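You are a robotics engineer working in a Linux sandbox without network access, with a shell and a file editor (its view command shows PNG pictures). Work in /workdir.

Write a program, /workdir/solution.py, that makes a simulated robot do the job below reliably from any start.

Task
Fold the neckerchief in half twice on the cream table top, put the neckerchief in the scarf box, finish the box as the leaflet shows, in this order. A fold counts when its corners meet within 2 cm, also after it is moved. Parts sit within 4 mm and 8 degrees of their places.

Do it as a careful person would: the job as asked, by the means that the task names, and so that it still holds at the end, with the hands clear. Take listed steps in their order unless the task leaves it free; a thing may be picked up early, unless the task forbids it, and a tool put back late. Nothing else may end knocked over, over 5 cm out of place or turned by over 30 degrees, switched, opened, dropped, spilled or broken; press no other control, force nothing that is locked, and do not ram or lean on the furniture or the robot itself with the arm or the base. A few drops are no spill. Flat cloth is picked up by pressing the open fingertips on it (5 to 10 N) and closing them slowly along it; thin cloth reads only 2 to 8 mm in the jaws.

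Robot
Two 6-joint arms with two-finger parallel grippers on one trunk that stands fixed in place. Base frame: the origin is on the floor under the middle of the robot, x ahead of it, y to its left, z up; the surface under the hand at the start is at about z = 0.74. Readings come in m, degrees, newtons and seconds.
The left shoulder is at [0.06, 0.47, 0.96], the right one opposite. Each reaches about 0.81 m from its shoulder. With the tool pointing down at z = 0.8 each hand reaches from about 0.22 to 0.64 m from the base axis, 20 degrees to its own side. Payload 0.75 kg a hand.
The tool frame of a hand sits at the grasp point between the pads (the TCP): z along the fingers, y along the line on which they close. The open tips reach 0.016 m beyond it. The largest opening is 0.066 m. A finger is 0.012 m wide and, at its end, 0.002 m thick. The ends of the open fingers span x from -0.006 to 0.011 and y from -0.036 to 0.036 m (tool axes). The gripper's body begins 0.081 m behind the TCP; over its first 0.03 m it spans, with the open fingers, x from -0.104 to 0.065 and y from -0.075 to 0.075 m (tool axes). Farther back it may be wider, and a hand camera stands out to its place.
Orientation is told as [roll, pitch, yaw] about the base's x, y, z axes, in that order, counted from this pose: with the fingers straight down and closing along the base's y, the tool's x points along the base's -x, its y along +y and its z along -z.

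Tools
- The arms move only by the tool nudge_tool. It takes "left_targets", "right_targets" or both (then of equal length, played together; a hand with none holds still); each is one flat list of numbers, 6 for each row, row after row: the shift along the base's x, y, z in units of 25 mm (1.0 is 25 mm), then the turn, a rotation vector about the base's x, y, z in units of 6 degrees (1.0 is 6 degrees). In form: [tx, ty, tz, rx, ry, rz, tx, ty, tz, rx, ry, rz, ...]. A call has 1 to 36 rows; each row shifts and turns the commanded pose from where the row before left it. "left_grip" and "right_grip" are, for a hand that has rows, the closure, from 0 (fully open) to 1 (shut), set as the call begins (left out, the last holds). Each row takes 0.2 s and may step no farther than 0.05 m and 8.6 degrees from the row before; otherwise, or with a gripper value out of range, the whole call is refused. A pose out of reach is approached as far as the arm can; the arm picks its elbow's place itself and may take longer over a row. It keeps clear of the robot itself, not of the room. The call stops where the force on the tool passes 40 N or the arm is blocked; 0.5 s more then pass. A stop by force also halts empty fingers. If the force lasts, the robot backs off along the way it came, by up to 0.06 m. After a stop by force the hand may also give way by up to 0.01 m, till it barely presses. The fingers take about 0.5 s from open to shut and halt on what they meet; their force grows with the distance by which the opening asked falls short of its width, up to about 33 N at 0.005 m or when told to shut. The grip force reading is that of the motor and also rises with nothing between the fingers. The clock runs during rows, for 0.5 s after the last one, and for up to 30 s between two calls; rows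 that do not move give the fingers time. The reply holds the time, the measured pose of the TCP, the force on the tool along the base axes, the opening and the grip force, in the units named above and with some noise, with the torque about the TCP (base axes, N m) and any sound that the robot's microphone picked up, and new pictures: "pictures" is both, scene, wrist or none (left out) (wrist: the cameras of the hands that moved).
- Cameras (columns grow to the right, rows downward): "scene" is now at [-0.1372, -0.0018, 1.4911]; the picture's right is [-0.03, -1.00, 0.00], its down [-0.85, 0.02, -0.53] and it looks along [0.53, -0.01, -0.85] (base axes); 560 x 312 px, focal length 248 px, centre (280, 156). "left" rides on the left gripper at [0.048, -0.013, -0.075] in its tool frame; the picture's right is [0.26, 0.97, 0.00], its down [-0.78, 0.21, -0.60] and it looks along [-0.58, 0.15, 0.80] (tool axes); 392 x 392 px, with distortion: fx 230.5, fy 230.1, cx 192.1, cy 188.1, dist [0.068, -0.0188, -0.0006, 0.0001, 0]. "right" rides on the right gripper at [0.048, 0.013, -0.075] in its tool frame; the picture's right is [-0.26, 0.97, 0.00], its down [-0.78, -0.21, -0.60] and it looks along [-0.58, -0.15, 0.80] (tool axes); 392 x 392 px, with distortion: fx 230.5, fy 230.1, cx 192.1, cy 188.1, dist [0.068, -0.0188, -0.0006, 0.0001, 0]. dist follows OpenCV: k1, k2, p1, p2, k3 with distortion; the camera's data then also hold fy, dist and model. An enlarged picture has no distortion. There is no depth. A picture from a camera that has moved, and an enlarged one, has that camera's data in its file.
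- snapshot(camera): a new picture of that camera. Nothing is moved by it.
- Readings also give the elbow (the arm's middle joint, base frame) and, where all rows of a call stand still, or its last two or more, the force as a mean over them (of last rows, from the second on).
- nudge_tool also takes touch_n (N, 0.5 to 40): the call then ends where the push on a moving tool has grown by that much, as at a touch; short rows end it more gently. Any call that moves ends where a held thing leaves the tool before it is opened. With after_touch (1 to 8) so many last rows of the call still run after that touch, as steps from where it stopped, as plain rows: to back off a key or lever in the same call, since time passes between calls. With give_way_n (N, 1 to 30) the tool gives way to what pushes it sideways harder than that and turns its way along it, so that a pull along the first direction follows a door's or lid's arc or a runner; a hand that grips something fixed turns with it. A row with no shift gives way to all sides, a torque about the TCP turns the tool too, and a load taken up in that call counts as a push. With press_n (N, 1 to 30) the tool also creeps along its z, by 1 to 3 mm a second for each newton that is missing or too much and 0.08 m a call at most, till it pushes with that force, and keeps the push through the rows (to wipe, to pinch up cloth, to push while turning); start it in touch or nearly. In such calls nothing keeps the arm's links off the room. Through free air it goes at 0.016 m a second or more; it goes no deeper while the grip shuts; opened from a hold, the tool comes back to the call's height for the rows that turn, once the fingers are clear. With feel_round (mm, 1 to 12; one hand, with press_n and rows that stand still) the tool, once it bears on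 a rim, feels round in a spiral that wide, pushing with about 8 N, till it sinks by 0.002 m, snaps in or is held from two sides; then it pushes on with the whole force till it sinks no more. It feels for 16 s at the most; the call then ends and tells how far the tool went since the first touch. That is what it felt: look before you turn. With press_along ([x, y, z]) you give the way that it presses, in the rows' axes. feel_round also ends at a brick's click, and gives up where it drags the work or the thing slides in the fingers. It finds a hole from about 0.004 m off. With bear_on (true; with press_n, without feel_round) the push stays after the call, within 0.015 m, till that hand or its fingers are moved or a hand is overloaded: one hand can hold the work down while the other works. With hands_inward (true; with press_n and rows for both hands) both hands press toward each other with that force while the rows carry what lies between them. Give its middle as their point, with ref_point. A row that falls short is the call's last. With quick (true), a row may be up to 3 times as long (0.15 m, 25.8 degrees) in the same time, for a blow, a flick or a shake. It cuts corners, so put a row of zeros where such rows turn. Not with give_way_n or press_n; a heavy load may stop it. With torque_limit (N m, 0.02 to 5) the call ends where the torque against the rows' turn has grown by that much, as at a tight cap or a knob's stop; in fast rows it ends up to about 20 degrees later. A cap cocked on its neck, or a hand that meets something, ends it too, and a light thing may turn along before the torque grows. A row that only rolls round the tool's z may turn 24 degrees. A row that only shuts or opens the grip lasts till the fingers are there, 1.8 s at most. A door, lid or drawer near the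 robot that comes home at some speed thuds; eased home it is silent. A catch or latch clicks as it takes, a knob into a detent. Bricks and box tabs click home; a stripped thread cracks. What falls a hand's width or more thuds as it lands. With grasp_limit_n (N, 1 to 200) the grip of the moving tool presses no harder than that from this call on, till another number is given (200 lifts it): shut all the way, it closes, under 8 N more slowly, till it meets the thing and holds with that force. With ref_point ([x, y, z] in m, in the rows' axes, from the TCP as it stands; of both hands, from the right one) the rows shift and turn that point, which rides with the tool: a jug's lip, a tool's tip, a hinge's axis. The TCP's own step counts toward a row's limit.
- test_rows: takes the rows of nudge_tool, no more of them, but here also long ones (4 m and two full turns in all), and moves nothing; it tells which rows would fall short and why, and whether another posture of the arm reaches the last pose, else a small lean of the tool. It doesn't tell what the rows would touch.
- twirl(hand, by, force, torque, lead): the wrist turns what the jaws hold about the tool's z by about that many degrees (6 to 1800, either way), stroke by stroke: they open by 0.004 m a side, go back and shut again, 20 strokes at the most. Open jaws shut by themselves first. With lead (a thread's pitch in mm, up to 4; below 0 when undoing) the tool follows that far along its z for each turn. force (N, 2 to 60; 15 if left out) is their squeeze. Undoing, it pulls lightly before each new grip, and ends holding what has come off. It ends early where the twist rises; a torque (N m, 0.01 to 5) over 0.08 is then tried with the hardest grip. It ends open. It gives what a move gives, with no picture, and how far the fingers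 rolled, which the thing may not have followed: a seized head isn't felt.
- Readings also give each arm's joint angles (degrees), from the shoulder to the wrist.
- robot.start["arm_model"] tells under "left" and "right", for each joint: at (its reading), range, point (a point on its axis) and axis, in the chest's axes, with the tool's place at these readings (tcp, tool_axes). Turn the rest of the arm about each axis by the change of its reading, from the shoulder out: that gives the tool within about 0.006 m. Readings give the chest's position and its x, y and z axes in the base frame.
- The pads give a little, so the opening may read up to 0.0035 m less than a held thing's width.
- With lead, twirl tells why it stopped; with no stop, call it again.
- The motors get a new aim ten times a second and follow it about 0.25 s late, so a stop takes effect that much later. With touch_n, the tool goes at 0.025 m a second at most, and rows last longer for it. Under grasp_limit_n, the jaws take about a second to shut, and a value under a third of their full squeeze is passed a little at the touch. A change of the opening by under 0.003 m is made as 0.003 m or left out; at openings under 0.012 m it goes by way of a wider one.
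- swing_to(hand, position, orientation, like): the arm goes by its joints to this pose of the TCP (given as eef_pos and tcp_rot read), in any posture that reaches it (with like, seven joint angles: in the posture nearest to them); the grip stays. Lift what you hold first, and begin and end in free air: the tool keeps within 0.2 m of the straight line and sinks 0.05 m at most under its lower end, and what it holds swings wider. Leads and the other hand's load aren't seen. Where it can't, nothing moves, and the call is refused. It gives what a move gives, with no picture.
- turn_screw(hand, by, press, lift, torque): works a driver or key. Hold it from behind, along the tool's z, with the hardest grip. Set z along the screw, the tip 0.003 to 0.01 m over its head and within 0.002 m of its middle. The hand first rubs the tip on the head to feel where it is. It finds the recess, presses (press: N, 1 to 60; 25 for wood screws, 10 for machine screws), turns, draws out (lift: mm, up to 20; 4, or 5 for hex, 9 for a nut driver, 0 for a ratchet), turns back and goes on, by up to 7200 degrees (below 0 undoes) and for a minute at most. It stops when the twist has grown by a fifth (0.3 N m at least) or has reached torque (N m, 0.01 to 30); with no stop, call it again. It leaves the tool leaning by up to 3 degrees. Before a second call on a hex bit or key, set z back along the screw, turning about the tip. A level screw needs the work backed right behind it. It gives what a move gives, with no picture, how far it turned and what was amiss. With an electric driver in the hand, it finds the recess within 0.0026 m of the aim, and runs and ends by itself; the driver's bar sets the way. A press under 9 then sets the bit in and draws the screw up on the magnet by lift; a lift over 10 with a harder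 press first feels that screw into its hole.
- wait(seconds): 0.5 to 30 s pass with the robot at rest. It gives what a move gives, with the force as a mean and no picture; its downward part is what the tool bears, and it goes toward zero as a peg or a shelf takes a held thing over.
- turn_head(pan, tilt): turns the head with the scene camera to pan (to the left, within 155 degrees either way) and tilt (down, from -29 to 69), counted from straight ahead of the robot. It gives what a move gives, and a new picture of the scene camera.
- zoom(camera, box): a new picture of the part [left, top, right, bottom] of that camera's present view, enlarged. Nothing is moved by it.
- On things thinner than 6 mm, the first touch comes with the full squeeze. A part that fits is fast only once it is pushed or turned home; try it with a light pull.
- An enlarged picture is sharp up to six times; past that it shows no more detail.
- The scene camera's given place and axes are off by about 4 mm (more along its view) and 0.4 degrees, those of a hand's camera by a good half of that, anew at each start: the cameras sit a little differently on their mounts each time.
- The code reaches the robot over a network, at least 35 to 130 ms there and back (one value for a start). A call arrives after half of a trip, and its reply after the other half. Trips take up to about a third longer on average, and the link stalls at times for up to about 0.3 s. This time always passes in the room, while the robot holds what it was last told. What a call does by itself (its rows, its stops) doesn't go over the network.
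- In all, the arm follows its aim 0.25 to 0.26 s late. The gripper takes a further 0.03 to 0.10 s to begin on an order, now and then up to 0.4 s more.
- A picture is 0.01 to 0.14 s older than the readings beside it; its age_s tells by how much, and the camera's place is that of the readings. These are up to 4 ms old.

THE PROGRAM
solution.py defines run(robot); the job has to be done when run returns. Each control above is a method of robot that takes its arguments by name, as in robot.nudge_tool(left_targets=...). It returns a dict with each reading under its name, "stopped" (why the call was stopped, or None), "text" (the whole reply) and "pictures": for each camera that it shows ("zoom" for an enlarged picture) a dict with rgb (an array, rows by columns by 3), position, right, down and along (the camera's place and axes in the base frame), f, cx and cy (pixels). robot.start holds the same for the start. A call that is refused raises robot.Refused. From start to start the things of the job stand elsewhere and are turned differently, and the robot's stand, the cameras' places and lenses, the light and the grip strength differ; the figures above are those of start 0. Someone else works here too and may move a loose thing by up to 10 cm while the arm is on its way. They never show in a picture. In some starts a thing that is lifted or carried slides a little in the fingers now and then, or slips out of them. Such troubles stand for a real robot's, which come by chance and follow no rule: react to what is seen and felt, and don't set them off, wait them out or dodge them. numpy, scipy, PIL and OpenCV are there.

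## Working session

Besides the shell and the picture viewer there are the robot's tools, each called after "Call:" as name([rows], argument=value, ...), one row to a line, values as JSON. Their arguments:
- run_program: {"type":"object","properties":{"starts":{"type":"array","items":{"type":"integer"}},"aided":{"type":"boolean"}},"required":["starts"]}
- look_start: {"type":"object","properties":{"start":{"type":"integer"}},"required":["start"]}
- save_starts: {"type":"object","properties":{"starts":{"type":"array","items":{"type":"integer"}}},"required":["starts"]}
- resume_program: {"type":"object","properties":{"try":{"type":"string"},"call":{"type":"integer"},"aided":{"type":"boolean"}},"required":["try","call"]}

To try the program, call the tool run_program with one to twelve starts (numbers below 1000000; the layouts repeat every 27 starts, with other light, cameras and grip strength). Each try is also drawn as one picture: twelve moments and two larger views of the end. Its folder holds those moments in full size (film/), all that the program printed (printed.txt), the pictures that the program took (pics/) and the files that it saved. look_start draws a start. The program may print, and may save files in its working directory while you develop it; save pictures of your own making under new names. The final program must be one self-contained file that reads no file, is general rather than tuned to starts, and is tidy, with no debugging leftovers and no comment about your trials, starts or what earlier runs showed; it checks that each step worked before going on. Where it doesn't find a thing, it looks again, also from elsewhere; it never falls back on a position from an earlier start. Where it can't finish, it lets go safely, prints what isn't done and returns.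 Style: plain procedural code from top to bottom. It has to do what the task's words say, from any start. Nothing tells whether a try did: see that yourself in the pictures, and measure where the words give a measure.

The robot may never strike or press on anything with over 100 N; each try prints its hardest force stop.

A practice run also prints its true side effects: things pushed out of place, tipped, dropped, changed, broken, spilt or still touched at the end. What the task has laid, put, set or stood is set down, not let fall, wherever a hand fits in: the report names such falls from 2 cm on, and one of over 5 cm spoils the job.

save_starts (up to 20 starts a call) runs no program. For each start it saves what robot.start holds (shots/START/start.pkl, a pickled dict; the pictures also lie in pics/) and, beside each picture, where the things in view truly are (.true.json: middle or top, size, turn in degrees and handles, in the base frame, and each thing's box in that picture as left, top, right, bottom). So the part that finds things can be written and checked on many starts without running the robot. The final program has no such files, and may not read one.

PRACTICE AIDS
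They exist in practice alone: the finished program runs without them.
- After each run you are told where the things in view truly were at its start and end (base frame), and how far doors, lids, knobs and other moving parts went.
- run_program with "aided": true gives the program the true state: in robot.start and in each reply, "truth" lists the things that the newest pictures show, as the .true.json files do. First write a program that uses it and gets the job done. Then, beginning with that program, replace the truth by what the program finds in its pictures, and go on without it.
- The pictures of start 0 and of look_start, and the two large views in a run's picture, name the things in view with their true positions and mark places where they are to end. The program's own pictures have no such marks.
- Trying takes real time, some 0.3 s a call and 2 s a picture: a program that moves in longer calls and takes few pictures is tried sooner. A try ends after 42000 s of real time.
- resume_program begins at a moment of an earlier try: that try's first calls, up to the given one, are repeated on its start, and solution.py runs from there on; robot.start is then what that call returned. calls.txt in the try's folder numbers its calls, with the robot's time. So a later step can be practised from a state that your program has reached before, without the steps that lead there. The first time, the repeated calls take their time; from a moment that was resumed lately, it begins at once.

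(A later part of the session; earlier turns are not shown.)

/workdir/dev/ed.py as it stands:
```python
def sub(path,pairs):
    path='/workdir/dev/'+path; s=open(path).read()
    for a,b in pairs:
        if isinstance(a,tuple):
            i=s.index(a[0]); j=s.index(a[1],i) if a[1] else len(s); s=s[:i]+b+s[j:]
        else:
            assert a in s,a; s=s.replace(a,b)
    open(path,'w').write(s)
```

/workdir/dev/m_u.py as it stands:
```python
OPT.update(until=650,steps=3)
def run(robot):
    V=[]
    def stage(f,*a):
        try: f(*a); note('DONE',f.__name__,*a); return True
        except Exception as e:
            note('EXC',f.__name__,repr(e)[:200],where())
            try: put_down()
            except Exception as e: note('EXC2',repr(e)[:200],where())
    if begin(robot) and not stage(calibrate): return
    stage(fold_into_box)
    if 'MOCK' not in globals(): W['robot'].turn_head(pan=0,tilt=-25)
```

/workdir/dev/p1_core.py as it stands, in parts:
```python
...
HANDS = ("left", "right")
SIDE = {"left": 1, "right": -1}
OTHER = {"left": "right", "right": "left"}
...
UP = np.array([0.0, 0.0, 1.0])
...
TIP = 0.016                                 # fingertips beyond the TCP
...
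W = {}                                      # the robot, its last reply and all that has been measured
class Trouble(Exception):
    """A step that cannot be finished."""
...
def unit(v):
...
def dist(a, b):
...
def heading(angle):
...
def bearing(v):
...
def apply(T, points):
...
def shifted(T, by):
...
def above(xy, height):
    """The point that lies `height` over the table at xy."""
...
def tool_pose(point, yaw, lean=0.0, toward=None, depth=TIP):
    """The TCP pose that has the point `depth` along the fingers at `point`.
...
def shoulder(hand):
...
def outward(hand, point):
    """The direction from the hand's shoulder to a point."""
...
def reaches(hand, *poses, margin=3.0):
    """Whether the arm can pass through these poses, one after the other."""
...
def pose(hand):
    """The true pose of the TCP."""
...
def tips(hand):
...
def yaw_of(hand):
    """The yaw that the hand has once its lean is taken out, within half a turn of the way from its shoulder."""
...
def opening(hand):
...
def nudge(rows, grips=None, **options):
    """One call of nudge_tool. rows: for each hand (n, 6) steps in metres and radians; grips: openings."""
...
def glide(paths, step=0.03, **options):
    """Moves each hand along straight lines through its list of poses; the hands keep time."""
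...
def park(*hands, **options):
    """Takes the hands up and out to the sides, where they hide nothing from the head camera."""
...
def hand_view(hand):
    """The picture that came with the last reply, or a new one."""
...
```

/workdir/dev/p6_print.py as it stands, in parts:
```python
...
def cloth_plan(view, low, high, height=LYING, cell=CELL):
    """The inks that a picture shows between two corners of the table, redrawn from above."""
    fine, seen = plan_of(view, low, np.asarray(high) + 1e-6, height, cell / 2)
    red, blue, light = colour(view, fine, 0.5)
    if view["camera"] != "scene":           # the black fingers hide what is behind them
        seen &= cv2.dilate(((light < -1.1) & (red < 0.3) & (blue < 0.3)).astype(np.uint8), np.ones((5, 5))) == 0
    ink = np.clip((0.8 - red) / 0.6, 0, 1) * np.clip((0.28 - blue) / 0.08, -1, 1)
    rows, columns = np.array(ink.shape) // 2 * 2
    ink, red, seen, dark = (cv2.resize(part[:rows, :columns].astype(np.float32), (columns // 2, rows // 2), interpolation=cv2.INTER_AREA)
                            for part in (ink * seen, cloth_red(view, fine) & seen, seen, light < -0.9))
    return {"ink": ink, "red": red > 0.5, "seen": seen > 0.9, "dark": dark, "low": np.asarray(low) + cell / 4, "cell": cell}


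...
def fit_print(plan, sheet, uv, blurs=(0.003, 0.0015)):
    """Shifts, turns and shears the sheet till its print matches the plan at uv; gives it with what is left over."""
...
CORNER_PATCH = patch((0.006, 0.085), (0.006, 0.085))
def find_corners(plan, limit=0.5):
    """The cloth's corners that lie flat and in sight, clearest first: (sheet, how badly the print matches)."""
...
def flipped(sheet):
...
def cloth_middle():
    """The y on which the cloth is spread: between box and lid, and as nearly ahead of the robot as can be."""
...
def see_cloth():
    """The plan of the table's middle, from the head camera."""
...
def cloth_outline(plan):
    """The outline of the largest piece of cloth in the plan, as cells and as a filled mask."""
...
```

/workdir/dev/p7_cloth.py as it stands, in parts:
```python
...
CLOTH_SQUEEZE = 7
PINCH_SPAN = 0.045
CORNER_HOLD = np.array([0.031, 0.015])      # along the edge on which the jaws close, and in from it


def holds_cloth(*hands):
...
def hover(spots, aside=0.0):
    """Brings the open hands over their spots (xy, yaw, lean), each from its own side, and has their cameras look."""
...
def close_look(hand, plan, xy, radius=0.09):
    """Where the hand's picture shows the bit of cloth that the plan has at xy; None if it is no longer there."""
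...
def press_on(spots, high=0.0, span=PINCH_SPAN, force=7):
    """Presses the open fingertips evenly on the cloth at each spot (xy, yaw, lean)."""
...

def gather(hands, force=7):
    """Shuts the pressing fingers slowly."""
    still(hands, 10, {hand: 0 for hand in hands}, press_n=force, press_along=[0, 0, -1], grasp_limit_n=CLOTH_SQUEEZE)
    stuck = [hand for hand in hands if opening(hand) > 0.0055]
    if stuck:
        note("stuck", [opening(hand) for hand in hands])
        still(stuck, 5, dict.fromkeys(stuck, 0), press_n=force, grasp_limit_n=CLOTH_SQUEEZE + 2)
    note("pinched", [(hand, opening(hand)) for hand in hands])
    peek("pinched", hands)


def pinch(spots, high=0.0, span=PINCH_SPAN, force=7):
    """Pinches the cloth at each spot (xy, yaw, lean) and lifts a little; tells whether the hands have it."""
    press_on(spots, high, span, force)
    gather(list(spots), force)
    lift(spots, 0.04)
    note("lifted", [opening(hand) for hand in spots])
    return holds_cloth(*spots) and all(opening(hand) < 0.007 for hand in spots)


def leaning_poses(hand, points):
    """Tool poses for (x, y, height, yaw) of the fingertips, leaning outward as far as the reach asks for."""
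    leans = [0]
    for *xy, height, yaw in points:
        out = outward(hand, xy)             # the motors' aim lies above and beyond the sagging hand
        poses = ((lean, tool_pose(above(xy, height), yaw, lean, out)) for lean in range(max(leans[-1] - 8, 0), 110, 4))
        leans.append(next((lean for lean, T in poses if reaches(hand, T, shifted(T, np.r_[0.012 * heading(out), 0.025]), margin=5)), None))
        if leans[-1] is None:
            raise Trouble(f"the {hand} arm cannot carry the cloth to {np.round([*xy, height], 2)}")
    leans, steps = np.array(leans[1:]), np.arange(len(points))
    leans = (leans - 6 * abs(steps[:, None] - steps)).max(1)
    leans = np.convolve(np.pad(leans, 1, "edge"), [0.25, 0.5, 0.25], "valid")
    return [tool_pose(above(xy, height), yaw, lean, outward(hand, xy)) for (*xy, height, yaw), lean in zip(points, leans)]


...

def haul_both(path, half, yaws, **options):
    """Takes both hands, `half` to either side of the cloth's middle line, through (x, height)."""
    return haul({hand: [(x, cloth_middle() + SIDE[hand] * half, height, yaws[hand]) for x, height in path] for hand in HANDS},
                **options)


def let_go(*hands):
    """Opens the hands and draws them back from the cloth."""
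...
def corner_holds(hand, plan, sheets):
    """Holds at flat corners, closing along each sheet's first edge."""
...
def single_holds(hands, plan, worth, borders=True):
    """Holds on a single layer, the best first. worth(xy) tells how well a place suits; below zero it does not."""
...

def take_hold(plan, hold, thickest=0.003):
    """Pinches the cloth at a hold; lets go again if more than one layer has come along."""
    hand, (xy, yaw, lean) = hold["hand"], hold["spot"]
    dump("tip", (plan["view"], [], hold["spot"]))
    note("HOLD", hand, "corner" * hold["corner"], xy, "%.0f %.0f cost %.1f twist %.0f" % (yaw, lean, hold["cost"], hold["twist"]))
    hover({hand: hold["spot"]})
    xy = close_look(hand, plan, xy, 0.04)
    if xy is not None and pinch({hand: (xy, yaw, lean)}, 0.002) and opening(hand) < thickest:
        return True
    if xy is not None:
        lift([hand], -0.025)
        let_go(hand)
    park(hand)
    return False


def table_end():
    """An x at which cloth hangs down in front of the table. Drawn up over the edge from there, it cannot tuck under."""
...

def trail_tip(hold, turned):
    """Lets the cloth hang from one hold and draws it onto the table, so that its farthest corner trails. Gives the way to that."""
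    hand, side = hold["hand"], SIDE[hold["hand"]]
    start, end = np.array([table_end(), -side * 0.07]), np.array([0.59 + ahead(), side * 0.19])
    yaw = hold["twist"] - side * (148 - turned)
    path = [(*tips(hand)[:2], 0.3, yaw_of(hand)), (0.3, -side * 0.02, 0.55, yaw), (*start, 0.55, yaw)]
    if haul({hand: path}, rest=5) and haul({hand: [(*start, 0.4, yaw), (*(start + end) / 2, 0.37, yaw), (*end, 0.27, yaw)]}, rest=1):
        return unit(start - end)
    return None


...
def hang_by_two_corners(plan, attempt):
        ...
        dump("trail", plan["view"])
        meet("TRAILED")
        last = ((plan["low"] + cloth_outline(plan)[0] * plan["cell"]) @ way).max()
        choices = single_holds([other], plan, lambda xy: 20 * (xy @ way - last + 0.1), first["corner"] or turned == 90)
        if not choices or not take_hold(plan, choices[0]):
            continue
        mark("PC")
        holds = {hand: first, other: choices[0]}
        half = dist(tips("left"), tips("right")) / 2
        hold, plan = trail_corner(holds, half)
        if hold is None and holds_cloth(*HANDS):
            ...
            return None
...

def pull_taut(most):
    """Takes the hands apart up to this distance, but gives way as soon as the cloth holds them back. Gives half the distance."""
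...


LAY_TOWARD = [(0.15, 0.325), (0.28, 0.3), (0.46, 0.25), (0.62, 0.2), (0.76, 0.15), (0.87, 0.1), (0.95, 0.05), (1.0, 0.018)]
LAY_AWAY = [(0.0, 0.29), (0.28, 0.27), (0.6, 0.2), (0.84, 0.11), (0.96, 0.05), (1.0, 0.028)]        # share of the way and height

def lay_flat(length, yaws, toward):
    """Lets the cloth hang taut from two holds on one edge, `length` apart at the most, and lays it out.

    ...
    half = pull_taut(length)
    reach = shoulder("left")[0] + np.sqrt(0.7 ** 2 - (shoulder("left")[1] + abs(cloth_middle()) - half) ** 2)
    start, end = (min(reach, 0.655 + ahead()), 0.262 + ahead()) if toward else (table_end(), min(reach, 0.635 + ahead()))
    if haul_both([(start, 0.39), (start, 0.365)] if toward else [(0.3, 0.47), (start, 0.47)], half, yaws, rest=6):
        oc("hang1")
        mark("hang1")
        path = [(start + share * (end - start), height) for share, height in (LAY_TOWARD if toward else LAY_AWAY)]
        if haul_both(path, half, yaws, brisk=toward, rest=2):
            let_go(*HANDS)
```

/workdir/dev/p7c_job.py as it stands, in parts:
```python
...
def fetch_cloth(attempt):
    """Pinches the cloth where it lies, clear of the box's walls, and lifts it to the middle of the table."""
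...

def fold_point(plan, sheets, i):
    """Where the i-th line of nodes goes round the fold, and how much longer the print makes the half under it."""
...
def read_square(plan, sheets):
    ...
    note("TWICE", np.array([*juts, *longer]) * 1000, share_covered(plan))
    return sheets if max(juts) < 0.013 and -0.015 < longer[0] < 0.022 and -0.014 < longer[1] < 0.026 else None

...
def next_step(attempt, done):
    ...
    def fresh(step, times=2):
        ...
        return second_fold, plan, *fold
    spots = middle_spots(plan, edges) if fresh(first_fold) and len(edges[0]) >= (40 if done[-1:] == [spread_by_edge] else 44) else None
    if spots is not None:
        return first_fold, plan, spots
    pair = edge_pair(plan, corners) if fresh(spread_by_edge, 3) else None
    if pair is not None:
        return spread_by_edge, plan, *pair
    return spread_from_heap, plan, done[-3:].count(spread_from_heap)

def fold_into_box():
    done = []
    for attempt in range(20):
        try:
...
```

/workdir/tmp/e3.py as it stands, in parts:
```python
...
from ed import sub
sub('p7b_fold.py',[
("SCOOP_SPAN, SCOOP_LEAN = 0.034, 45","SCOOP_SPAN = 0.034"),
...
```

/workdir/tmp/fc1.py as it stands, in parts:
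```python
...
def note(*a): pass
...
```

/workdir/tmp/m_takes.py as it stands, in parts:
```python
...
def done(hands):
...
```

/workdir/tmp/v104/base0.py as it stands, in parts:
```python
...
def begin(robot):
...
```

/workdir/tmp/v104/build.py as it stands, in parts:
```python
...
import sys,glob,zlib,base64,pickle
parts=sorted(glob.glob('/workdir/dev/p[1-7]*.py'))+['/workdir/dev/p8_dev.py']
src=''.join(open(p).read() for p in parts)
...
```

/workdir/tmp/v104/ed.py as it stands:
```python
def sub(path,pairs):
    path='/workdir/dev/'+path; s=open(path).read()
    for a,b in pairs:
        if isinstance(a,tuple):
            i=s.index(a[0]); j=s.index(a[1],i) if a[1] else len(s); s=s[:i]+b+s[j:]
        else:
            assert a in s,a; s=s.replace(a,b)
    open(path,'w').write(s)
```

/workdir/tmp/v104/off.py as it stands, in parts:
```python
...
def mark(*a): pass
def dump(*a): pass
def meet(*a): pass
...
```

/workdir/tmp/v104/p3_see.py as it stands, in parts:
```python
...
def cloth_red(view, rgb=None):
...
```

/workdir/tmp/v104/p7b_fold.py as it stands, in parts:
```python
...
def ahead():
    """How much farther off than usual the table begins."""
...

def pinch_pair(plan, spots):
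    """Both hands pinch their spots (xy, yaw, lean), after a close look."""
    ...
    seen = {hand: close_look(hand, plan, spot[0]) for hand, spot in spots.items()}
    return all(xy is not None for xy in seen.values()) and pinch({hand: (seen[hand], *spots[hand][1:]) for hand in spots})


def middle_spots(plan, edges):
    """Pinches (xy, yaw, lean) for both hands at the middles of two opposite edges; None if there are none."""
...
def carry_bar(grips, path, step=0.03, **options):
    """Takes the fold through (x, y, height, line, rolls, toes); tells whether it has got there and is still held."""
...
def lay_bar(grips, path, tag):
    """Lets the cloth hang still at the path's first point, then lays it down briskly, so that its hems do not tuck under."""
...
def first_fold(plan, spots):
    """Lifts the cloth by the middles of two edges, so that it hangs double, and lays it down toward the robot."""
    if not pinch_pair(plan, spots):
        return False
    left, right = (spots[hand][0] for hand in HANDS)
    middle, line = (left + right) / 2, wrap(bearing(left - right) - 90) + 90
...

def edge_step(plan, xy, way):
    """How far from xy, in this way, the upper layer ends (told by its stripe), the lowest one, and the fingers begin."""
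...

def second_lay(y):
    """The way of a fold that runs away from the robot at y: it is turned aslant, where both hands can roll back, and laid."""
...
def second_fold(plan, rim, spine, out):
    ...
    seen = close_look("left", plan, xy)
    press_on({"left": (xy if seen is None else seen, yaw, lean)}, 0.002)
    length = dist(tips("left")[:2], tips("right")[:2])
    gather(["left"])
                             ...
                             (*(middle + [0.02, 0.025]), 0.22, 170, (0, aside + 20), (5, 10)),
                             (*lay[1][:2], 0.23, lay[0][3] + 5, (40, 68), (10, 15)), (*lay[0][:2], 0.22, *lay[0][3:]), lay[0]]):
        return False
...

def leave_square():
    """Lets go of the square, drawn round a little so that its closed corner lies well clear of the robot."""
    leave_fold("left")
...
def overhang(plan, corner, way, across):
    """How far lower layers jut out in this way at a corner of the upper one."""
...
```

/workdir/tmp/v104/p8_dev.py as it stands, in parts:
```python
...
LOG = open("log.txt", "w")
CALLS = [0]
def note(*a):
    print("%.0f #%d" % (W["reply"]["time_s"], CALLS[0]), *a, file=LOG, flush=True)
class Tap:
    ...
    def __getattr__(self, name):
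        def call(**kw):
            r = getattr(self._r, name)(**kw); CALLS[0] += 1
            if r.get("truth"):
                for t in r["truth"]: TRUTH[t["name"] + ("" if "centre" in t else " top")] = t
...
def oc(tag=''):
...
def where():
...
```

View /workdir/tmp/a.png

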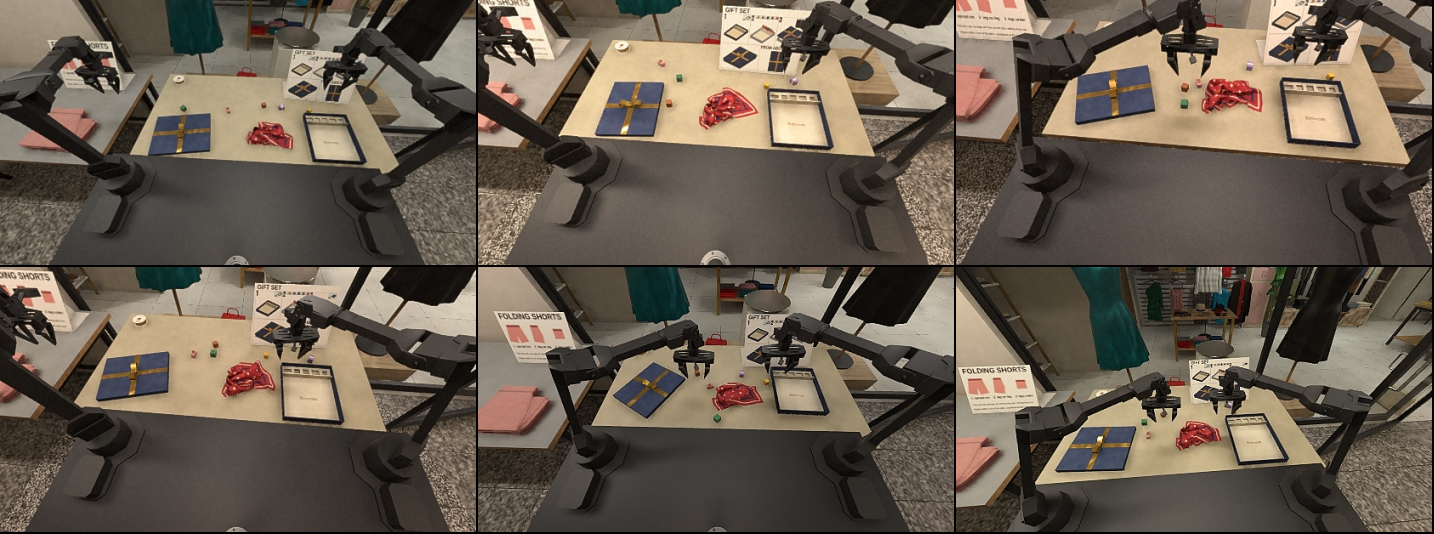

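```bash
cd /workdir; mkdir -p tmp/v108; cp dev/*.py tmp/v108/; cat > tmp/e1.py <<'EOF'
import sys; sys.path.insert(0,'/workdir/dev')
from ed import sub
sub('p7_cloth.py',[
(("def leaning_poses(","def haul_both("),'''def leaning_poses(hand, points, sag=0.025):
    """Tool poses for (x, y, height, yaw) of the fingertips, leaning outward as far as the reach asks for."""
    leans = [0]
    for *xy, height, yaw in points:
        out = outward(hand, xy)             # the motors' aim lies above and beyond the sagging hand
        poses = ((lean, tool_pose(above(xy, height), yaw, lean, out)) for lean in range(max(leans[-1] - 8, 0), 110, 4))
        leans.append(next((lean for lean, T in poses if reaches(hand, T, shifted(T, sag * np.r_[heading(out) / 2, 1]), margin=5)), None))
        if leans[-1] is None:
            raise Trouble(f"the {hand} arm cannot carry the cloth to {np.round([*xy, height], 2)}")
    leans, steps = np.array(leans[1:]), np.arange(len(points))
    leans = (leans - 6 * abs(steps[:, None] - steps)).max(1)
    leans = np.convolve(np.pad(leans, 1, "edge"), [0.25, 0.5, 0.25], "valid")
    return [tool_pose(above(xy, height), yaw, lean, outward(hand, xy)) for (*xy, height, yaw), lean in zip(points, leans)]


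def haul(paths, brisk=False, **options):
    """Takes the fingertips through (x, y, height, yaw), in one quick row each if brisk; tells whether they have got there
    with the cloth."""
    points = {hand: [np.r_[tips(hand) - UP * W["table"], yaw_of(hand)]] for hand in paths}
    for goals in zip(*paths.values()):
        count = 3 if brisk else 1 + int(max(max(dist(points[hand][-1][:3], goal[:3]) / 0.03, abs(points[hand][-1][3] - goal[3]) / 6)
                                            for hand, goal in zip(paths, goals)))
        for hand, goal in zip(paths, goals):
            points[hand] += list(np.linspace(points[hand][-1], goal, count + 1)[1:])
    for hand, way in points.items():        # the wrist does not roll all the way round
        for point in way[1:]:
            point[3] = np.clip(point[3], outward(hand, point) - 160, outward(hand, point) + 160)
    begun = 1
    for sag in (0.025, 0.055):              # an arm that has fallen short goes on with more lean
        poses = {hand: leaning_poses(hand, way[begun:], sag) for hand, way in points.items()}
        if brisk:
            glide({hand: way[2::3] for hand, way in poses.items()}, 0.148, quick=True, **options)
        else:
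            glide(poses, 0.046, **options)
        left = sum(np.linalg.norm(np.array(way)[:, :3] + UP * W["table"] - tips(hand), axis=1) for hand, way in points.items())
        note("haul", [((tips(hand) - above(way[-1], way[-1][2])) * 1000).round() for hand, way in points.items()], [opening(hand) for hand in paths])
        if left[-1] < 0.04 * len(paths) or brisk or W["reply"]["stopped"] or not holds_cloth(*paths):
            break
        begun = max(int(left.argmin()), 1)
    return holds_cloth(*paths) and left[-1] < 0.05 * len(paths)


'''),
(("def trail_tip(","def pull_taut("),'''def trail_tip(hold, turned, lower):
    """Lets the cloth hang from one hold and draws it onto the table, so that its farthest corner trails. Gives the way to that."""
    hand, side = hold["hand"], SIDE[hold["hand"]]
    start, end = np.array([table_end(), -side * 0.07]), np.array([0.59 + ahead(), side * 0.19])
    yaw = hold["twist"] - side * (148 - turned)
    up = [(*tips(hand)[:2], 0.3, yaw_of(hand)), (0.3, -side * 0.02, 0.55, yaw), (*start, 0.55, yaw)]
    over = [(*start, 0.4 - lower, yaw), (*(start + end) / 2, 0.37 - lower, yaw), (*end, 0.27 - lower, yaw)]
    return unit(start - end) if haul({hand: up}, rest=5) and haul({hand: over}, rest=1) else None


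def on_corner(hold):
    """Whether a hand has a corner and nothing else."""
    return hold["corner"] and opening(hold["hand"]) < 0.0026


def trail_corner(holds, half):
    """Lets the cloth hang from two holds and draws it onto the table. Gives the plan and the holds on corners that trail
    there, the best first: those next to a corner that is held."""
    yaws = {hand: hold["twist"] - SIDE[hand] * 90 for hand, hold in holds.items()}
    near = table_end()
    if not haul_both([(0.42, 0.3), (0.3, 0.44), (near, 0.44)], half, yaws, rest=5):
        return None, []
    oc("hang0")
    if not haul_both([(near, 0.22), (near + 0.2, 0.19), (near + 0.42, 0.07)], half, yaws, rest=1):
        return None, []
    plan = see_cloth()
    dump("trail", plan["view"])
    meet("TRAILED")
    sheets, found = [way for sheet, _ in find_corners(plan, 0.42) for way in (sheet, flipped(sheet))], []
    keepers = [hand for hand in HANDS if on_corner(holds[hand])]
    for keeper in keepers or HANDS:
        for sheet in sheets:
            way = tips(keeper)[:2] - sheet[0]
            if 0.25 < np.linalg.norm(way) < 0.4 and unit(way) @ unit(sheet[1]) > 0.9 or not keepers and way[0] > 0.15:
                along, across = corner_holds(OTHER[keeper], plan, [sheet, flipped(sheet)])
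                found += [{**along, "last": bool(keepers)}, {**across, "last": bool(keepers), "cost": across["cost"] + 2}]
    return plan, sorted((hold for hold in found if hold["cost"] < np.inf), key=lambda hold: hold["cost"])


def hang_by_two_corners(plan, attempt):
    """From any heap: gets a corner into each hand, two that are neighbours. Gives the holds, or None.

    Hung from a point of its edge, the cloth ends in a corner; hung from that point and that corner, in a neighbour of it.
    """
    middle = np.median(W["cloth"], axis=0)
    choices = single_holds(HANDS, plan, lambda xy: 10 * dist(xy, middle))
    choices = [hold for k, hold in enumerate(choices) if all(dist(hold["spot"][0], other["spot"][0]) > 0.025 for other in choices[:k])]
    if not choices:
        return fetch_cloth(attempt)
    kept, new, lower = choices[attempt % min(len(choices), 3)], None, 0.0
    if not take_hold(plan, kept, 0.0032 + 0.001 * attempt):
        return None
    for turned in (0, 50, -40, 90, 0, 50):
        if new is None:
            way = trail_tip(kept, turned, lower)
            if way is None:
                return None
            plan = see_cloth()
            dump("trail", plan["view"])
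            meet("TRAILED")
            last = ((plan["low"] + cloth_outline(plan)[0] * plan["cell"]) @ way).max()
            if last - tips(kept["hand"])[:2] @ way < 0.2:
                lower = min(lower + 0.1, 0.2)
            choices = single_holds([OTHER[kept["hand"]]], plan, lambda xy: 20 * (xy @ way - last + 0.1), on_corner(kept) or turned == 90)
            if not choices or not take_hold(plan, choices[0]):
                continue
            new = choices[0]
        mark("PC")
        holds = {hold["hand"]: hold for hold in (kept, new)}
        half = min(dist(tips("left")[:2], tips("right")[:2]) / 2, 0.14)
        plan, choices = trail_corner(holds, half)
        if not choices and holds_cloth(*HANDS):
            plan, choices = trail_corner(holds, half - 0.03)
        if not holds_cloth(*HANDS):
            return None
        free = choices[0]["hand"] if choices else (kept if on_corner(new) else new)["hand"]
        kept, new, lower = holds[OTHER[free]], None, 0.0
        let_go(free)
        if choices and take_hold(plan, choices[0]):
            new = choices[0]
            if new["last"]:
                return {hold["hand"]: hold for hold in (kept, new)}
        else:
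            park(free)
    return None


'''),
("def take_hold(plan, hold, thickest=0.003):","def take_hold(plan, hold, thickest=0.0032):"),
(("LAY_TOWARD = ","def lay_flat("),'''# The x and the height of the hands. The first way swings the cloth out, so that its far hem lands flat and does not tuck under.
LAY_TOWARD = [(0.495, 0.4), (0.375, 0.39), (0.335, 0.39), (0.455, 0.4), (0.585, 0.41), (0.485, 0.35), (0.437, 0.23), (0.408, 0.11),
              (0.32, 0.04), (0.262, 0.018)]
LAY_AWAY = [(0.175, 0.29), (0.3, 0.27), (0.45, 0.2), (0.56, 0.11), (0.617, 0.05), (0.635, 0.028)]


'''),
(('    reach = shoulder("left")[0] + np.sqrt',None),'''    reach = shoulder("left")[0] + np.sqrt(0.7 ** 2 - (shoulder("left")[1] + abs(cloth_middle()) - half) ** 2)
    path = [(min(x + ahead(), reach), height) for x, height in (LAY_TOWARD if toward else LAY_AWAY)]
    if haul_both([path.pop(0)] if toward else [(0.3, 0.47), (table_end(), 0.47)], half, yaws, rest=10):
        oc("hang1")
        mark("hang1")
        if haul_both(path, half, yaws, brisk=toward, rest=2):
            let_go(*HANDS)
'''),
("def gather(hands",'''def press_true(spots, high):
    """Presses on the cloth, and once more with a better aim where a hand has slid along the line on which it closes."""
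    aims = dict(spots)
    for _ in range(3):
        press_on(aims, high)
        ways = {hand: heading(yaw + 90) for hand, (_, yaw, _) in aims.items()}
        slid = {hand: (tips(hand)[:2] - spots[hand][0]) @ way for hand, way in ways.items()}
        aims = {hand: (xy - slid[hand] * ways[hand], *grip) for hand, (xy, *grip) in aims.items() if abs(slid[hand]) > 0.0032}
        if not aims:
            return


def gather(hands'''),
('''def pinch(spots, high=0.0, span=PINCH_SPAN, force=7):
    """Pinches the cloth at each spot (xy, yaw, lean) and lifts a little; tells whether the hands have it."""
    press_on(spots, high, span, force)
    gather(list(spots), force)
''','''def pinch(spots, high=0.0, exact=False):
    """Pinches the cloth at each spot (xy, yaw, lean) and lifts a little; tells whether the hands have it."""
    (press_true if exact else press_on)(spots, high)
    gather(list(spots))
'''),
])
sub('p7b_fold.py',[
("def pinch_pair(plan, spots):","def pinch_pair(plan, spots, exact=False):"),
("for hand in spots})\n\n\ndef middle_spots","for hand in spots}, 0.0, exact)\n\n\ndef middle_spots"),
("    if not pinch_pair(plan, spots):\n        return False\n    left","    if not pinch_pair(plan, spots, True):\n        return False\n    left"),
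(("def edge_step(","def second_lay("),'''def lower_edge(plan, xy, way):
    """How far from xy the cloth ends in this way, between the fingers."""
    steps = np.arange(-0.02, 0.03, 0.0005)
    points = xy + steps[:, None, None] * way + np.linspace(-0.018, 0.018, 37)[:, None] * [-way[1], way[0]]
    red = map_coordinates(plan["red"].astype(np.float32), np.moveaxis((points - plan["low"]) / plan["cell"], -1, 0), order=1)
    return float(steps[red.mean(1) > 0.5].max(initial=steps[0]))


def pinch_step(plan, xy, out):
    """The right hand pinches both layers at their open edge. On two free layers it would take only the upper one.

    So the leaning tips stand on the strip by which the lower layer juts out, and its ridge lifts the upper one into the pads.
    """
    yaw = bearing(out)
    axes, aim = np.array([out, heading(yaw + 90)]), np.array([0.008, -0.0015])
    lean = next((lean for lean in (30, 34, 38) if reaches("right", tool_pose(above(xy + out * 0.02, 0.0), yaw, lean))), 42)
    hover({"right": (xy, yaw, lean)})
    xy = close_look("right", plan, xy)
    if xy is None:
        return False
    for within in (1.0, 1.1, 1.25, 1.5, 1.8):
        press_on({"right": (xy + aim @ axes, yaw, lean)}, 0.005)
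        view = hand_view("right")
        strip = lower_edge(cloth_plan(view, xy - 0.06, xy + 0.06, cell=0.001), xy, out)
        miss = axes @ (apply(pose("right"), [0.0095, 0, TIP])[:2] - xy) - [np.clip(strip - 0.0035, strip / 2, 0.006), 0]
        dump("step", (view, xy, out))
        note("step", strip * 1000, miss * 1000)
        if strip < 0.002:
            return False
        if (abs(miss) < within * np.array([0.0016, 0.0022])).all():
            gather(["right"])
            dump("drawn", see_cloth()["view"]); meet("drawn")  # DEV
            return holds_cloth("right")
        aim -= np.clip(0.8 * miss, -0.006, 0.006)
    return False


# Way still to go, height, rolls and toes.
SECOND_LAY = [(0.235, 0.208, 78, (12, 15)), (0.15, 0.18, 82, (12, 15)), (0.077, 0.128, 78, (14, 15)), (0.038, 0.09, (56, 70), (14, 15)),
              (0.018, 0.055, (34, 62), (12, 13)), (0.006, 0.03, (16, 56), (10, 11)), (0.0, 0.018, (6, 50), (10, 10))]


'''),
('''    press_on({"left": (xy if seen is None else seen, yaw, lean)}, 0.002)
''','''    press_true({"left": (xy if seen is None else seen, yaw, lean)}, 0.002)
'''),
(('''                             (*lay[1][:2], 0.23,''','def leave_square('),'''                             (*lay[1][:2], 0.235, lay[0][3] + 5, (40, 68), (10, 15))]):
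        return False
    for lower in (0.0, 0.007, -0.007, 0.0):
        if not carry_bar(grips, [(*lay[0][:2], 0.23, *lay[0][3:])]):
            return False
        if not lay_bar(grips, [(x, y, height - lower * (height > 0.15), *rest) for x, y, height, *rest in lay], "B"):
            return False
        meet("laidB")
        mark("laidB")
        if hems_lie_true(lay[0][3]):
            break
        if not carry_bar(grips, [(x, y, height + 0.04, *rest) for x, y, height, *rest in lay[:0:-1]]):
            return False
    leave_square()
    return True


def hems_lie_true(line):
    """Whether the lower half of the square, which is still held, juts out a little: it has not tucked under."""
    plan, back = see_cloth(), heading(line + 90)
    dump("laidB", plan["view"])
    for sheet in (way for sheet, _ in find_corners(plan, 0.5) for way in (sheet, flipped(sheet))):
        if sheet[2] @ back > 0.8 and sheet[1] @ heading(line) > 0.8:
            jut = overhang(plan, sheet[0], -sheet[2], sheet[1])
            note("HEMS", jut * 1000, overhang(plan, sheet[0], -sheet[1], sheet[2]) * 1000)
            return 0.001 < jut < 0.013
    note("HEMS none")
    return False


'''),
("def leave_square():\n    \"\"\"Lets go of the square, drawn round a little so that its closed corner lies well clear of the robot.\"\"\"","def leave_square():\n    \"\"\"Lets go of the square, drawn round a little so that its closed corner lies well clear of the robot.\"\"\""),
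])
sub('p6_print.py',[
('''    ink, red, seen, dark = (cv2.resize(part[:rows, :columns].astype(np.float32), (columns // 2, rows // 2), interpolation=cv2.INTER_AREA)
                            for part in (ink * seen, cloth_red(view, fine) & seen, seen, light < -0.9))
    return {"ink": ink, "red": red > 0.5, "seen": seen > 0.9, "dark": dark, "low"''','''    ink, red, seen = (cv2.resize(part[:rows, :columns].astype(np.float32), (columns // 2, rows // 2), interpolation=cv2.INTER_AREA)
                      for part in (ink * seen, cloth_red(view, fine) & seen, seen))
    return {"ink": ink, "red": red > 0.5, "seen": seen > 0.9, "low"'''),
])
sub('p7c_job.py',[
("def fold_point(",'''def corner_is_clean(plan, sheets):
    """Whether the sheets' first corner lies flat to its very tip."""
    if (0, 0) not in sheets:
        return False
    sheet, miss = fit_print(plan, sheets[0, 0], CORNER_PATCH)
    outline = plan["low"] + cloth_outline(plan)[0] * plan["cell"] - sheet[0]
    short = (outline[np.linalg.norm(outline, axis=1) < 0.06] @ unit(sheet[1] + sheet[2])).min(initial=0.06)
    note("CORNER", sheet[0], "%.2f %.0f" % (miss, short * 1000))
    return miss < 0.125 and short < 0.012


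def lies_flat(plan, edges, done):
    """Whether the cloth is spread well enough to be folded. The far corners count most: they stay on top as they are."""
    if len(edges[0]) < (40 if done[-1:] == [spread_by_edge] else 44):
        return False
    far = sorted(edges, key=lambda sheets: -np.median([sheet[0, 0] for sheet in sheets.values()]))[:2]
    return all([corner_is_clean(plan, sheets) for sheets in far]) or done[-4:] == [spread_by_edge] * 4


def fold_point('''),
("    spots = middle_spots(plan, edges) if fresh(first_fold) and len(edges[0]) >= (40 if done[-1:] == [spread_by_edge] else 44) else None","    spots = middle_spots(plan, edges) if fresh(first_fold) and lies_flat(plan, edges, done) else None"),
("fresh(spread_by_edge, 3)","fresh(spread_by_edge, 4)"),
("    return sheets if max(juts) < 0.013 and","    return sheets if max(juts) < 0.0135 and juts[1] > 0 and"),
])
EOF
python3 tmp/e1.py; grep -n "span=\|force=" dev/p7_cloth.py | head; grep -n "pinch(" dev/p*.py
```

```text
66:def press_on(spots, high=0.0, span=PINCH_SPAN, force=7):
88:def gather(hands, force=7):
dev/p7_cloth.py:99:def pinch(spots, high=0.0, exact=False):
dev/p7_cloth.py:213:    if xy is not None and pinch({hand: (xy, yaw, lean)}, 0.002) and opening(hand) < thickest:
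dev/p7b_fold.py:32:    return all(xy is not None for xy in seen.values()) and pinch({hand: (seen[hand], *spots[hand][1:]) for hand in spots}, 0.0, exact)
dev/p7c_job.py:64:            if pinch({hand: (xy, yaw, lean)}, 0.008):
```

```bash
cd /workdir; python3 - <<'EOF'
import sys; sys.path.insert(0,'/workdir/dev')
from ed import sub
sub('p7_cloth.py',[('half = min(dist(tips("left")[:2], tips("right")[:2]) / 2, 0.14)','half = dist(tips("left"), tips("right")) / 2')])
EOF
python3 tmp/us.py 105 | cut -c1-260
```

```text
105_start3 n0/0 
   #151 FROM_HEAP rb w22 ~ lC w22 PC ~ rC w22 t296 n4/49 
   #219 FIRST_FOLD w22/22 laidA[15/18] n2/21 S[15/18/399] ONCE[5,-4,14] ONCE[10,4,11] 
   #246 SECOND_FOLD laidB[38] n1/9 S[8/20/37] TWICE[7,-5,-4,-10]
105_start4 n1/2 
   #113 FROM_HEAP lC w22 !!short n0/0 
   #137 FROM_HEAP lb n0/0 
   #145 FROM_HEAP lb n0/0
105_start7 n0/0 
   #132 FROM_HEAP rb w21 ~ ~ ~ ~ lb w21 PC ~ ~ ~ n1/2 
   #216 FROM_HEAP rb cl0.92 n1/2 
   #224 FROM_HEAP rb w39 ~ ~ ~ ~ ~ n0/0
105_start10 n1/2 
   #135 FROM_HEAP rC w105 n1/0 
   #158 FROM_HEAP rb w20 ~ lC w20 PC ~ rC w27 t333 n0/0 
   #243 FROM_HEAP lb w126 n0/0
105_start12 n1/0 
   #146 FROM_HEAP rC w22 ~ lb w20 PC ~ lC !!short w20 t302 n3/44 
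   #217 FIRST_FOLD w20/22 laidA[6/14] n2/21 S[6/14/399] ONCE[8,6,10] ONCE[0,-3,6] 
   #253 SECOND_FOLD n2/21 S[6/13/396] ONCE[8,5,12] ONCE[0,-3,5]
105_start13 n1/3 
   #167 FROM_HEAP rC w23 ~ lC w23 PC ~ lC w23 t297 n2/42 
   #252 BY_EDGE w36/23 len0.33 t302 n4/46 
   #287 FIRST_FOLD w23/23 laidA[10/24] n2/21 S[11/23/401] ONCE[8,2,16] ONCE[6,-3,14]
105_start14 n1/2 
   #165 FROM_HEAP rC w19 ~ lC w21 PC ~ rC w32 !!short ~ rb w32 ~ rb w22 PC ~ rC w18 t301 n3/47 
   #298 FIRST_FOLD w21/22 laidA[14/34] n3/21 S[14/34/404] ONCE[8,-1,12] ONCE[-8,-1,0] 
   #341 BY_EDGE w27/22 len0.33 t315 n3/44
105_start15 n0/0 
   #115 FROM_HEAP rb w20 ~ lC w20 PC ~ rC w20 t327 n4/49 
   #199 FIRST_FOLD w23/23 laidA[12/17] n2/21 S[12/17/399] ONCE[8,-1,14] ONCE[12,6,15] 
   #228 SECOND_FOLD laidB[14] n1/9 S[8/9/14] TWICE[4,7,-4,-4]
105_start16 n0/0 
   #135 FROM_HEAP rb w22 ~ ~ ~ lC w16 PC ~ rC w22 t339 n3/38 
   #214 BY_EDGE w38/22 len0.33 t299 n4/49 
   #246 FIRST_FOLD w22/20 laidA[12/22] n2/21 S[13/21/397] ONCE[7,-3,9] ONCE[10,2,13]
105_start17 n0/0 
   #146 FROM_HEAP rb w21 ~ lC w21 PC ~ ~ ~ rC w21 PC ~ ~ ~ lC w23 PC ~ lC w21 t336 n5/49 
   #284 FIRST_FOLD w21/23 laidA[12/31] n2/21 S[11/31/394] ONCE[5,-1,10] ONCE[6,-4,13] 
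   #320 SECOND_FOLD laidB[65] n1/9 S[4/36/65] TWICE[0,23,25,-21]
105_start19 n1/0 
   #113 FROM_HEAP rC w21 ~ lC w22 PC ~ lC w22 t298 n3/47 
   #198 FIRST_FOLD w21/22 laidA[10/15] n2/21 S[9/16/398] ONCE[11,3,19] ONCE[4,-2,10] 
   #227 SECOND_FOLD n2/21 S[10/15/391] ONCE[12,3,16] ONCE[4,-2,11]
105_start21 !!force n1/3 
   #176 FROM_HEAP rC w23 ~ lb w19 PC ~ lC w23 t300 n4/49 
   #248 FIRST_FOLD w23/23 laidA[14/44] n2/21 S[14/44/401] ONCE[10,5,12] ONCE[9,-2,17] 
   #291 SECOND_FOLD laidB[37] n1/9 S[8/10/37] TWICE[-2,4,-5,-1]
```

```bash
cd /workdir; python3 - <<'EOF'
import sys; sys.path.insert(0,'/workdir/dev')
from ed import sub
sub('p7_cloth.py',[("def take_hold(plan, hold, thickest=0.0032):","def take_hold(plan, hold, thickest=ONE_LAYER):"),
('opening(hold["hand"]) < 0.0026','opening(hold["hand"]) < ONE_LAYER'),
("PINCH_SPAN = 0.045\n","PINCH_SPAN = 0.045\nONE_LAYER = 0.0026                          # a pinched single layer reads less than this\n"),
("    if not choices:\n        return fetch_cloth(attempt)\n    kept, new, lower = choices[attempt % min(len(choices), 3)], None, 0.0\n    if not take_hold(plan, kept, 0.0032 + 0.001 * attempt):",
 "    if attempt % 4 >= min(len(choices) + 1, 3) or not choices:\n        return fetch_cloth(attempt // 2)\n    kept, new, lower = choices[attempt % 4 % len(choices)], None, 0.0\n    if not take_hold(plan, kept, 0.003 + 0.001 * (attempt % 4)):"),
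])
sub('p7c_job.py',[("    return spread_from_heap, plan, done[-3:].count(spread_from_heap)","    return spread_from_heap, plan, [step is spread_from_heap for step in [None, *done][::-1]].index(False)"),
("    for attempt in range(20):","    for attempt in range(40):")])
EOF
cat > dev/m_x.py <<'EOF'
def run(robot):
    V=[]; begin(robot)
    try:
        haul_both([(.36,.15)],.15,{'left':0,'right':0}); nudge({h:[np.zeros(6)] for h in HANDS},dict.fromkeys(HANDS,0))
        for y in (0,-.06,.07):
            W['cloth middle']=y
            for yaws in ({'left':0,'right':0},{'left':-5,'right':5},{'left':85,'right':-85},{'left':180,'right':-180}):
                print(y,yaws); nudge({h:[np.zeros(6)] for h in HANDS},dict.fromkeys(HANDS,0))
                lay_flat(.31,yaws,True)
    except Exception as e: note('EXC',repr(e),where())
EOF
python3 dev/build.py dev/m_x.py runs/105_start21/mark_246_look.pkl; python3 dev/mock.py runs/105_start21/mark_246_look.pkl v | grep -E "rows 11 |^[-0]|short|ok|EXC" | cut -c1-150
```

```text
105_start21 resume at call 246
0 {'left': 0, 'right': 0}
MOCK 260 left rows 11 q [ 58.  26. 114.  -2.  38.  58.] step [10. 14. 21.  0. 19. 10.]
MOCK 260 right rows 11 q [ 58.  26. 114.   0.  37.  56.] step [11. 15. 25.  0. 18. 10.]
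0 {'left': -5, 'right': 5}
MOCK 274 left rows 11 q [ 58.  26. 114.  -2.  38.  53.] step [10. 14. 21.  0. 19. 10.]
MOCK 274 right rows 11 q [ 58.  26. 114.   0.  37.  51.] step [11. 15. 25.  0. 18. 10.]
0 {'left': 85, 'right': -85}
MOCK 288 left rows 11 q [ 58.  26. 114.  -2.  38. 143.] step [10. 14. 21.  0. 19. 10.]
MOCK 288 right rows 11 q [ 58.  26. 114.   0.  37. 141.] step [11. 15. 25.  0. 18. 10.]
0 {'left': 180, 'right': -180}
MOCK 302 left rows 11 q [ 58.  26. 114.  -2.  38. 161.] step [10. 14. 21.  0. 19.  0.]
MOCK 302 right rows 11 q [ 58.  26. 114.   0.  37. 158.] step [11. 15. 25.  0. 18.  0.]
-0.06 {'left': 0, 'right': 0}
MOCK 316 left rows 11 q [ 63.  32. 101.  -2.  45.  63.] step [10. 14. 23.  0. 20. 10.]
MOCK 316 right rows 11 q [ 53.  20. 126.   0.  31.  50.] step [10. 15. 24.  0. 18. 10.]
-0.06 {'left': -5, 'right': 5}
MOCK 330 left rows 11 q [ 63.  32. 101.  -2.  45.  58.] step [10. 14. 23.  0. 20. 10.]
MOCK 330 right rows 11 q [ 53.  20. 126.   0.  31.  45.] step [10. 15. 24.  0. 18. 10.]
-0.06 {'left': 85, 'right': -85}
MOCK 344 left rows 11 q [ 63.  32. 101.  -2.  45. 148.] step [10. 14. 23.  0. 20. 10.]
MOCK 344 right rows 11 q [ 53.  20. 126.   0.  31. 135.] step [10. 15. 24.  0. 18. 10.]
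-0.06 {'left': 180, 'right': -180}
MOCK 358 left rows 11 q [ 63.  32. 101.  -2.  45. 161.] step [10. 14. 23.  0. 20.  0.]
MOCK 358 right rows 11 q [ 53.  20. 126.   0.  31. 158.] step [10. 15. 24.  0. 18.  0.]
0.07 {'left': 0, 'right': 0}
MOCK 372 left rows 11 q [ 52.  19. 128.  -2.  32.  52.] step [10. 15. 24.  0. 18. 10.]
MOCK 372 right rows 11 q [63. 34. 99.  0. 45. 60.] step [10. 14. 20.  0. 21. 10.]
0.07 {'left': -5, 'right': 5}
MOCK 386 left rows 11 q [ 52.  19. 128.  -2.  32.  47.] step [10. 15. 24.  0. 18. 10.]
MOCK 386 right rows 11 q [63. 34. 99.  0. 45. 55.] step [10. 14. 20.  0. 21. 10.]
0.07 {'left': 85, 'right': -85}
MOCK 400 left rows 11 q [ 52.  19. 128.  -2.  32. 137.] step [10. 15. 24.  0. 18. 10.]
MOCK 400 right rows 11 q [ 63.  34.  99.   0.  45. 145.] step [10. 14. 20.  0. 21. 10.]
0.07 {'left': 180, 'right': -180}
MOCK 414 left rows 11 q [ 52.  19. 128.  -2.  32. 161.] step [10. 15. 24.  0. 18.  0.]
MOCK 414 right rows 11 q [ 63.  34.  99.   0.  45. 158.] step [10. 14. 20.  0. 21.  0.]
ok
```

```bash
cd /workdir; python3 - <<'EOF'
import sys; sys.path.insert(0,'/workdir/dev')
from ed import sub
sub('p8_dev.py',[("            r = getattr(self._r, name)(**kw); CALLS[0] += 1\n","            cpu = time.process_time() - CPU[0]; r = getattr(self._r, name)(**kw); CALLS[0] += 1; CPU[0] = time.process_time()\n            if kw.get('quick'): note('quick rows', len(kw.get('left_targets', kw.get('right_targets'))) // 6, 'took %.2f cpu %.2f' % (r['time_s'] - W['reply']['time_s'], cpu))\n"),
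("CALLS = [0]\n","CALLS = [0]; CPU = [0]\n")])
EOF
sed -i 's/OPT.update(until=650,steps=3)/OPT.update(until=800,steps=6)/' dev/m_u.py
python3 dev/build.py dev/m_u.py runs/105_start21/mark_246_look.pkl; python3 dev/mock.py runs/105_start21/mark_246_look.pkl; head -20 tmp/mock/log.txt | cut -c1-200
```

```text
105_start21 resume at call 246
EXC fold_into_box Trouble('the neckerchief is not folded and in the box') fold_into_box<stage

421 #246 resumed 246 ['stopped', 'text', 'time_s', 'left_eef_pos', 'left_tcp_rot', 'left_ft_force']
421 #253 NODES 3 38
421 #254 STEP spread_by_edge
421 #255 close look left [0.256 3.226] 0.30
421 #255 close look right [  4.194 -20.918] 0.32
421 #263 NODES 3 38
421 #264 STEP spread_by_edge
421 #265 close look left [0.278 3.212] 0.30
421 #265 close look right [  3.7   -20.873] 0.32
421 #273 NODES 3 38
421 #274 STEP spread_by_edge
421 #275 close look left [0.278 3.212] 0.30
421 #275 close look right [  3.7   -20.873] 0.32
421 #283 NODES 3 38
421 #284 STEP spread_by_edge
421 #285 close look left [0.278 3.212] 0.30
421 #285 close look right [  3.7   -20.873] 0.32
421 #293 NODES 3 38
421 #294 STEP spread_from_heap
421 #294 HOLD left corner [0.253 0.138] -4 0 cost 0.6 twist 43
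```

Call:
resume_program(try="105_start21", call=246, aided=true)

```text
start 21: the program ran to its end; ended at 845 s after 241 calls; force stops 0; side effects: none; picture: runs/109_start21/film.png
truly, at the start (base frame, m): neckerchief middle [0.412, -0.065, 0.755], its own corners [[0.407, 0.045, 0.741], [0.358, -0.07, 0.741], [0.384, -0.244, 0.741], [0.459, -0.046, 0.741]], 25% lying open; cream table top top [0.51, -0.05, 0.74], turned -90.0 degrees; scarf box top [0.435, -0.434, 0.744], turned -92.0 degrees; scarf box lid middle [0.468, 0.404, 0.766], turned -121.0 degrees; scent bottle middle [0.482, 0.057, 0.756], turned 108.0 degrees; cedar block middle [0.583, 0.143, 0.755], turned 22.0 degrees; ring case middle [0.27, 0.011, 0.755], turned 49.0 degrees; guest soap middle [0.584, -0.133, 0.754], turned 171.0 degrees; lip balm middle [0.52, -0.274, 0.754], turned -65.0 degrees; scarf box middle [0.466, -0.435, 0.76], turned -92.0 degrees
truly, at the end (base frame, m): neckerchief middle [0.422, -0.021, 0.743], its own corners [[0.254, 0.145, 0.741], [0.254, -0.179, 0.755], [0.495, -0.224, 0.741], [0.532, 0.14, 0.742]], 78% lying open; cream table top top [0.51, -0.05, 0.74], turned -90.0 degrees; scarf box top [0.435, -0.436, 0.744], turned -92.0 degrees; scarf box lid middle [0.468, 0.404, 0.766], turned -121.0 degrees; ring case middle [0.265, -0.609, 0.755], turned -49.0 degrees; guest soap middle [0.469, -0.63, 0.754], turned 135.0 degrees; lip balm middle [0.545, -0.63, 0.754], turned -91.0 degrees; scarf box middle [0.465, -0.437, 0.76], turned -92.0 degrees
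```

```bash
cd /workdir; grep -E "STEP|NODES|CORNER|quick|STATE \[|hang1 \[|edge pair|taut|HEMS|step |TROUBLE|!!" runs/109_start21/log.txt | cut -c1-170; cat tmp/states.py
```

```text
423 #253 NODES 4 49
423 #254 STATE [ 0.634  0.179  0.745  0.244  0.168  0.744  0.241 -0.208  0.741  0.61  -0.185  0.759] 0.95
423 #254 CORNER [0.629 0.175] 0.02 1
423 #254 CORNER [ 0.625 -0.209] 0.16 15
423 #254 STEP spread_by_edge
484 #281 edge pair 0.32799999999999996 90.10031028964579 {'left': 0, 'right': 0}
495 #289 taut [259.159 270.629 282.252 293.453 302.204 305.499 302.143]
499 #291 hang1 [ 0.516  0.179  0.787  0.492  0.12   1.119  0.481 -0.167  1.109  0.519 -0.192  0.803] 0.12
499 #292 quick rows 11 took 3.60 cpu 0.50
512 #302 NODES 2 35
512 #303 STATE [ 0.481  0.177  0.741  0.248  0.177  0.743  0.241 -0.206  0.742  0.537 -0.164  0.741] 0.77
512 #303 STEP spread_by_edge
543 #316 edge pair 0.32799999999999996 89.24957388676461 {'left': 0, 'right': 0}
554 #324 taut [256.36  268.091 282.124 292.697 302.509 305.644 301.184]
559 #326 hang1 [ 0.509  0.183  0.786  0.495  0.119  1.119  0.486 -0.171  1.114  0.532 -0.181  0.802] 0.11
559 #327 quick rows 11 took 3.60 cpu 0.51
571 #337 NODES 2 35
571 #338 STATE [ 0.508  0.188  0.741  0.241  0.172  0.743  0.249 -0.206  0.741  0.537 -0.161  0.741] 0.81
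571 #338 STEP spread_by_edge
608 #358 edge pair 0.32799999999999996 91.65534624222069 {'left': 0, 'right': 0}
619 #366 taut [258.588 270.036 281.965 293.731 302.345 305.293 301.291]
623 #368 hang1 [ 0.502  0.17   0.783  0.491  0.117  1.117  0.486 -0.164  1.114  0.518 -0.191  0.812] 0.12
623 #369 quick rows 11 took 3.50 cpu 0.48
635 #379 NODES 2 35
635 #380 STATE [ 0.529  0.175  0.741  0.245  0.166  0.749  0.247 -0.213  0.741  0.54  -0.174  0.741] 0.83
635 #380 STEP spread_by_edge
668 #393 edge pair 0.32799999999999996 90.36672828262151 {'left': 0, 'right': 0}
679 #401 taut [252.971 265.794 278.066 291.205 301.989 304.532 300.862]
684 #403 hang1 [ 0.494  0.183  0.794  0.491  0.128  1.113  0.485 -0.164  1.114  0.522 -0.182  0.812] 0.11
684 #404 quick rows 11 took 3.50 cpu 0.49
696 #414 NODES 2 35
696 #415 STATE [ 0.507  0.177  0.741  0.248  0.183  0.743  0.244 -0.203  0.742  0.573 -0.175  0.741] 0.84
696 #415 STEP spread_from_heap
822 #472 taut [241.138 252.327 264.769 276.605 288.139 299.532 301.863 299.147]
824 #474 hang1 [ 0.492  0.123  1.121  0.501 -0.173  1.126  0.494 -0.208  0.797  0.519  0.157  0.814] 0.12
824 #475 quick rows 11 took 3.60 cpu 0.47
837 #485 NODES 2 35
837 #486 STATE [ 0.254  0.145  0.741  0.254 -0.179  0.755  0.495 -0.224  0.741  0.532  0.14   0.742] 0.78
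import sys; sys.path.insert(0,'/workdir/dev')
from off import *
# usage: states.py cols scale run_start:call ...
ims=[]
for a in sys.argv[3:]:
    d,calls=a.split(':'); d=glob.glob('/workdir/runs/'+d.replace('_','_start'))[0]
    F=sorted(glob.glob(d+'/*_state.pkl')+glob.glob(d+'/*_boxed.pkl'),key=lambda f:int(f.split('/')[-1].split('_')[0]))
    F=[f for f in F if 'mark' not in f]
    for c in calls.split(','):
        f=F[int(c[1:])] if c[0]=='i' else [f for f in F if int(f.split('/')[-1].split('_')[0])==int(c)][0]
        v,T=load(f); y=cloth_middle(); plan=cloth_plan(v,np.array([.2,y-.3]),np.array([.72,y+.3]))
        im=draw_corners(v,plan,[],T,float(sys.argv[2])); cv2.putText(im,a.split(':')[0]+' '+f.split('/')[-1][:-10],(3,14),0,.45,(0,0,255),1); ims.append(im)
montage('/workdir/tmp/a.png',ims,int(sys.argv[1]))
```

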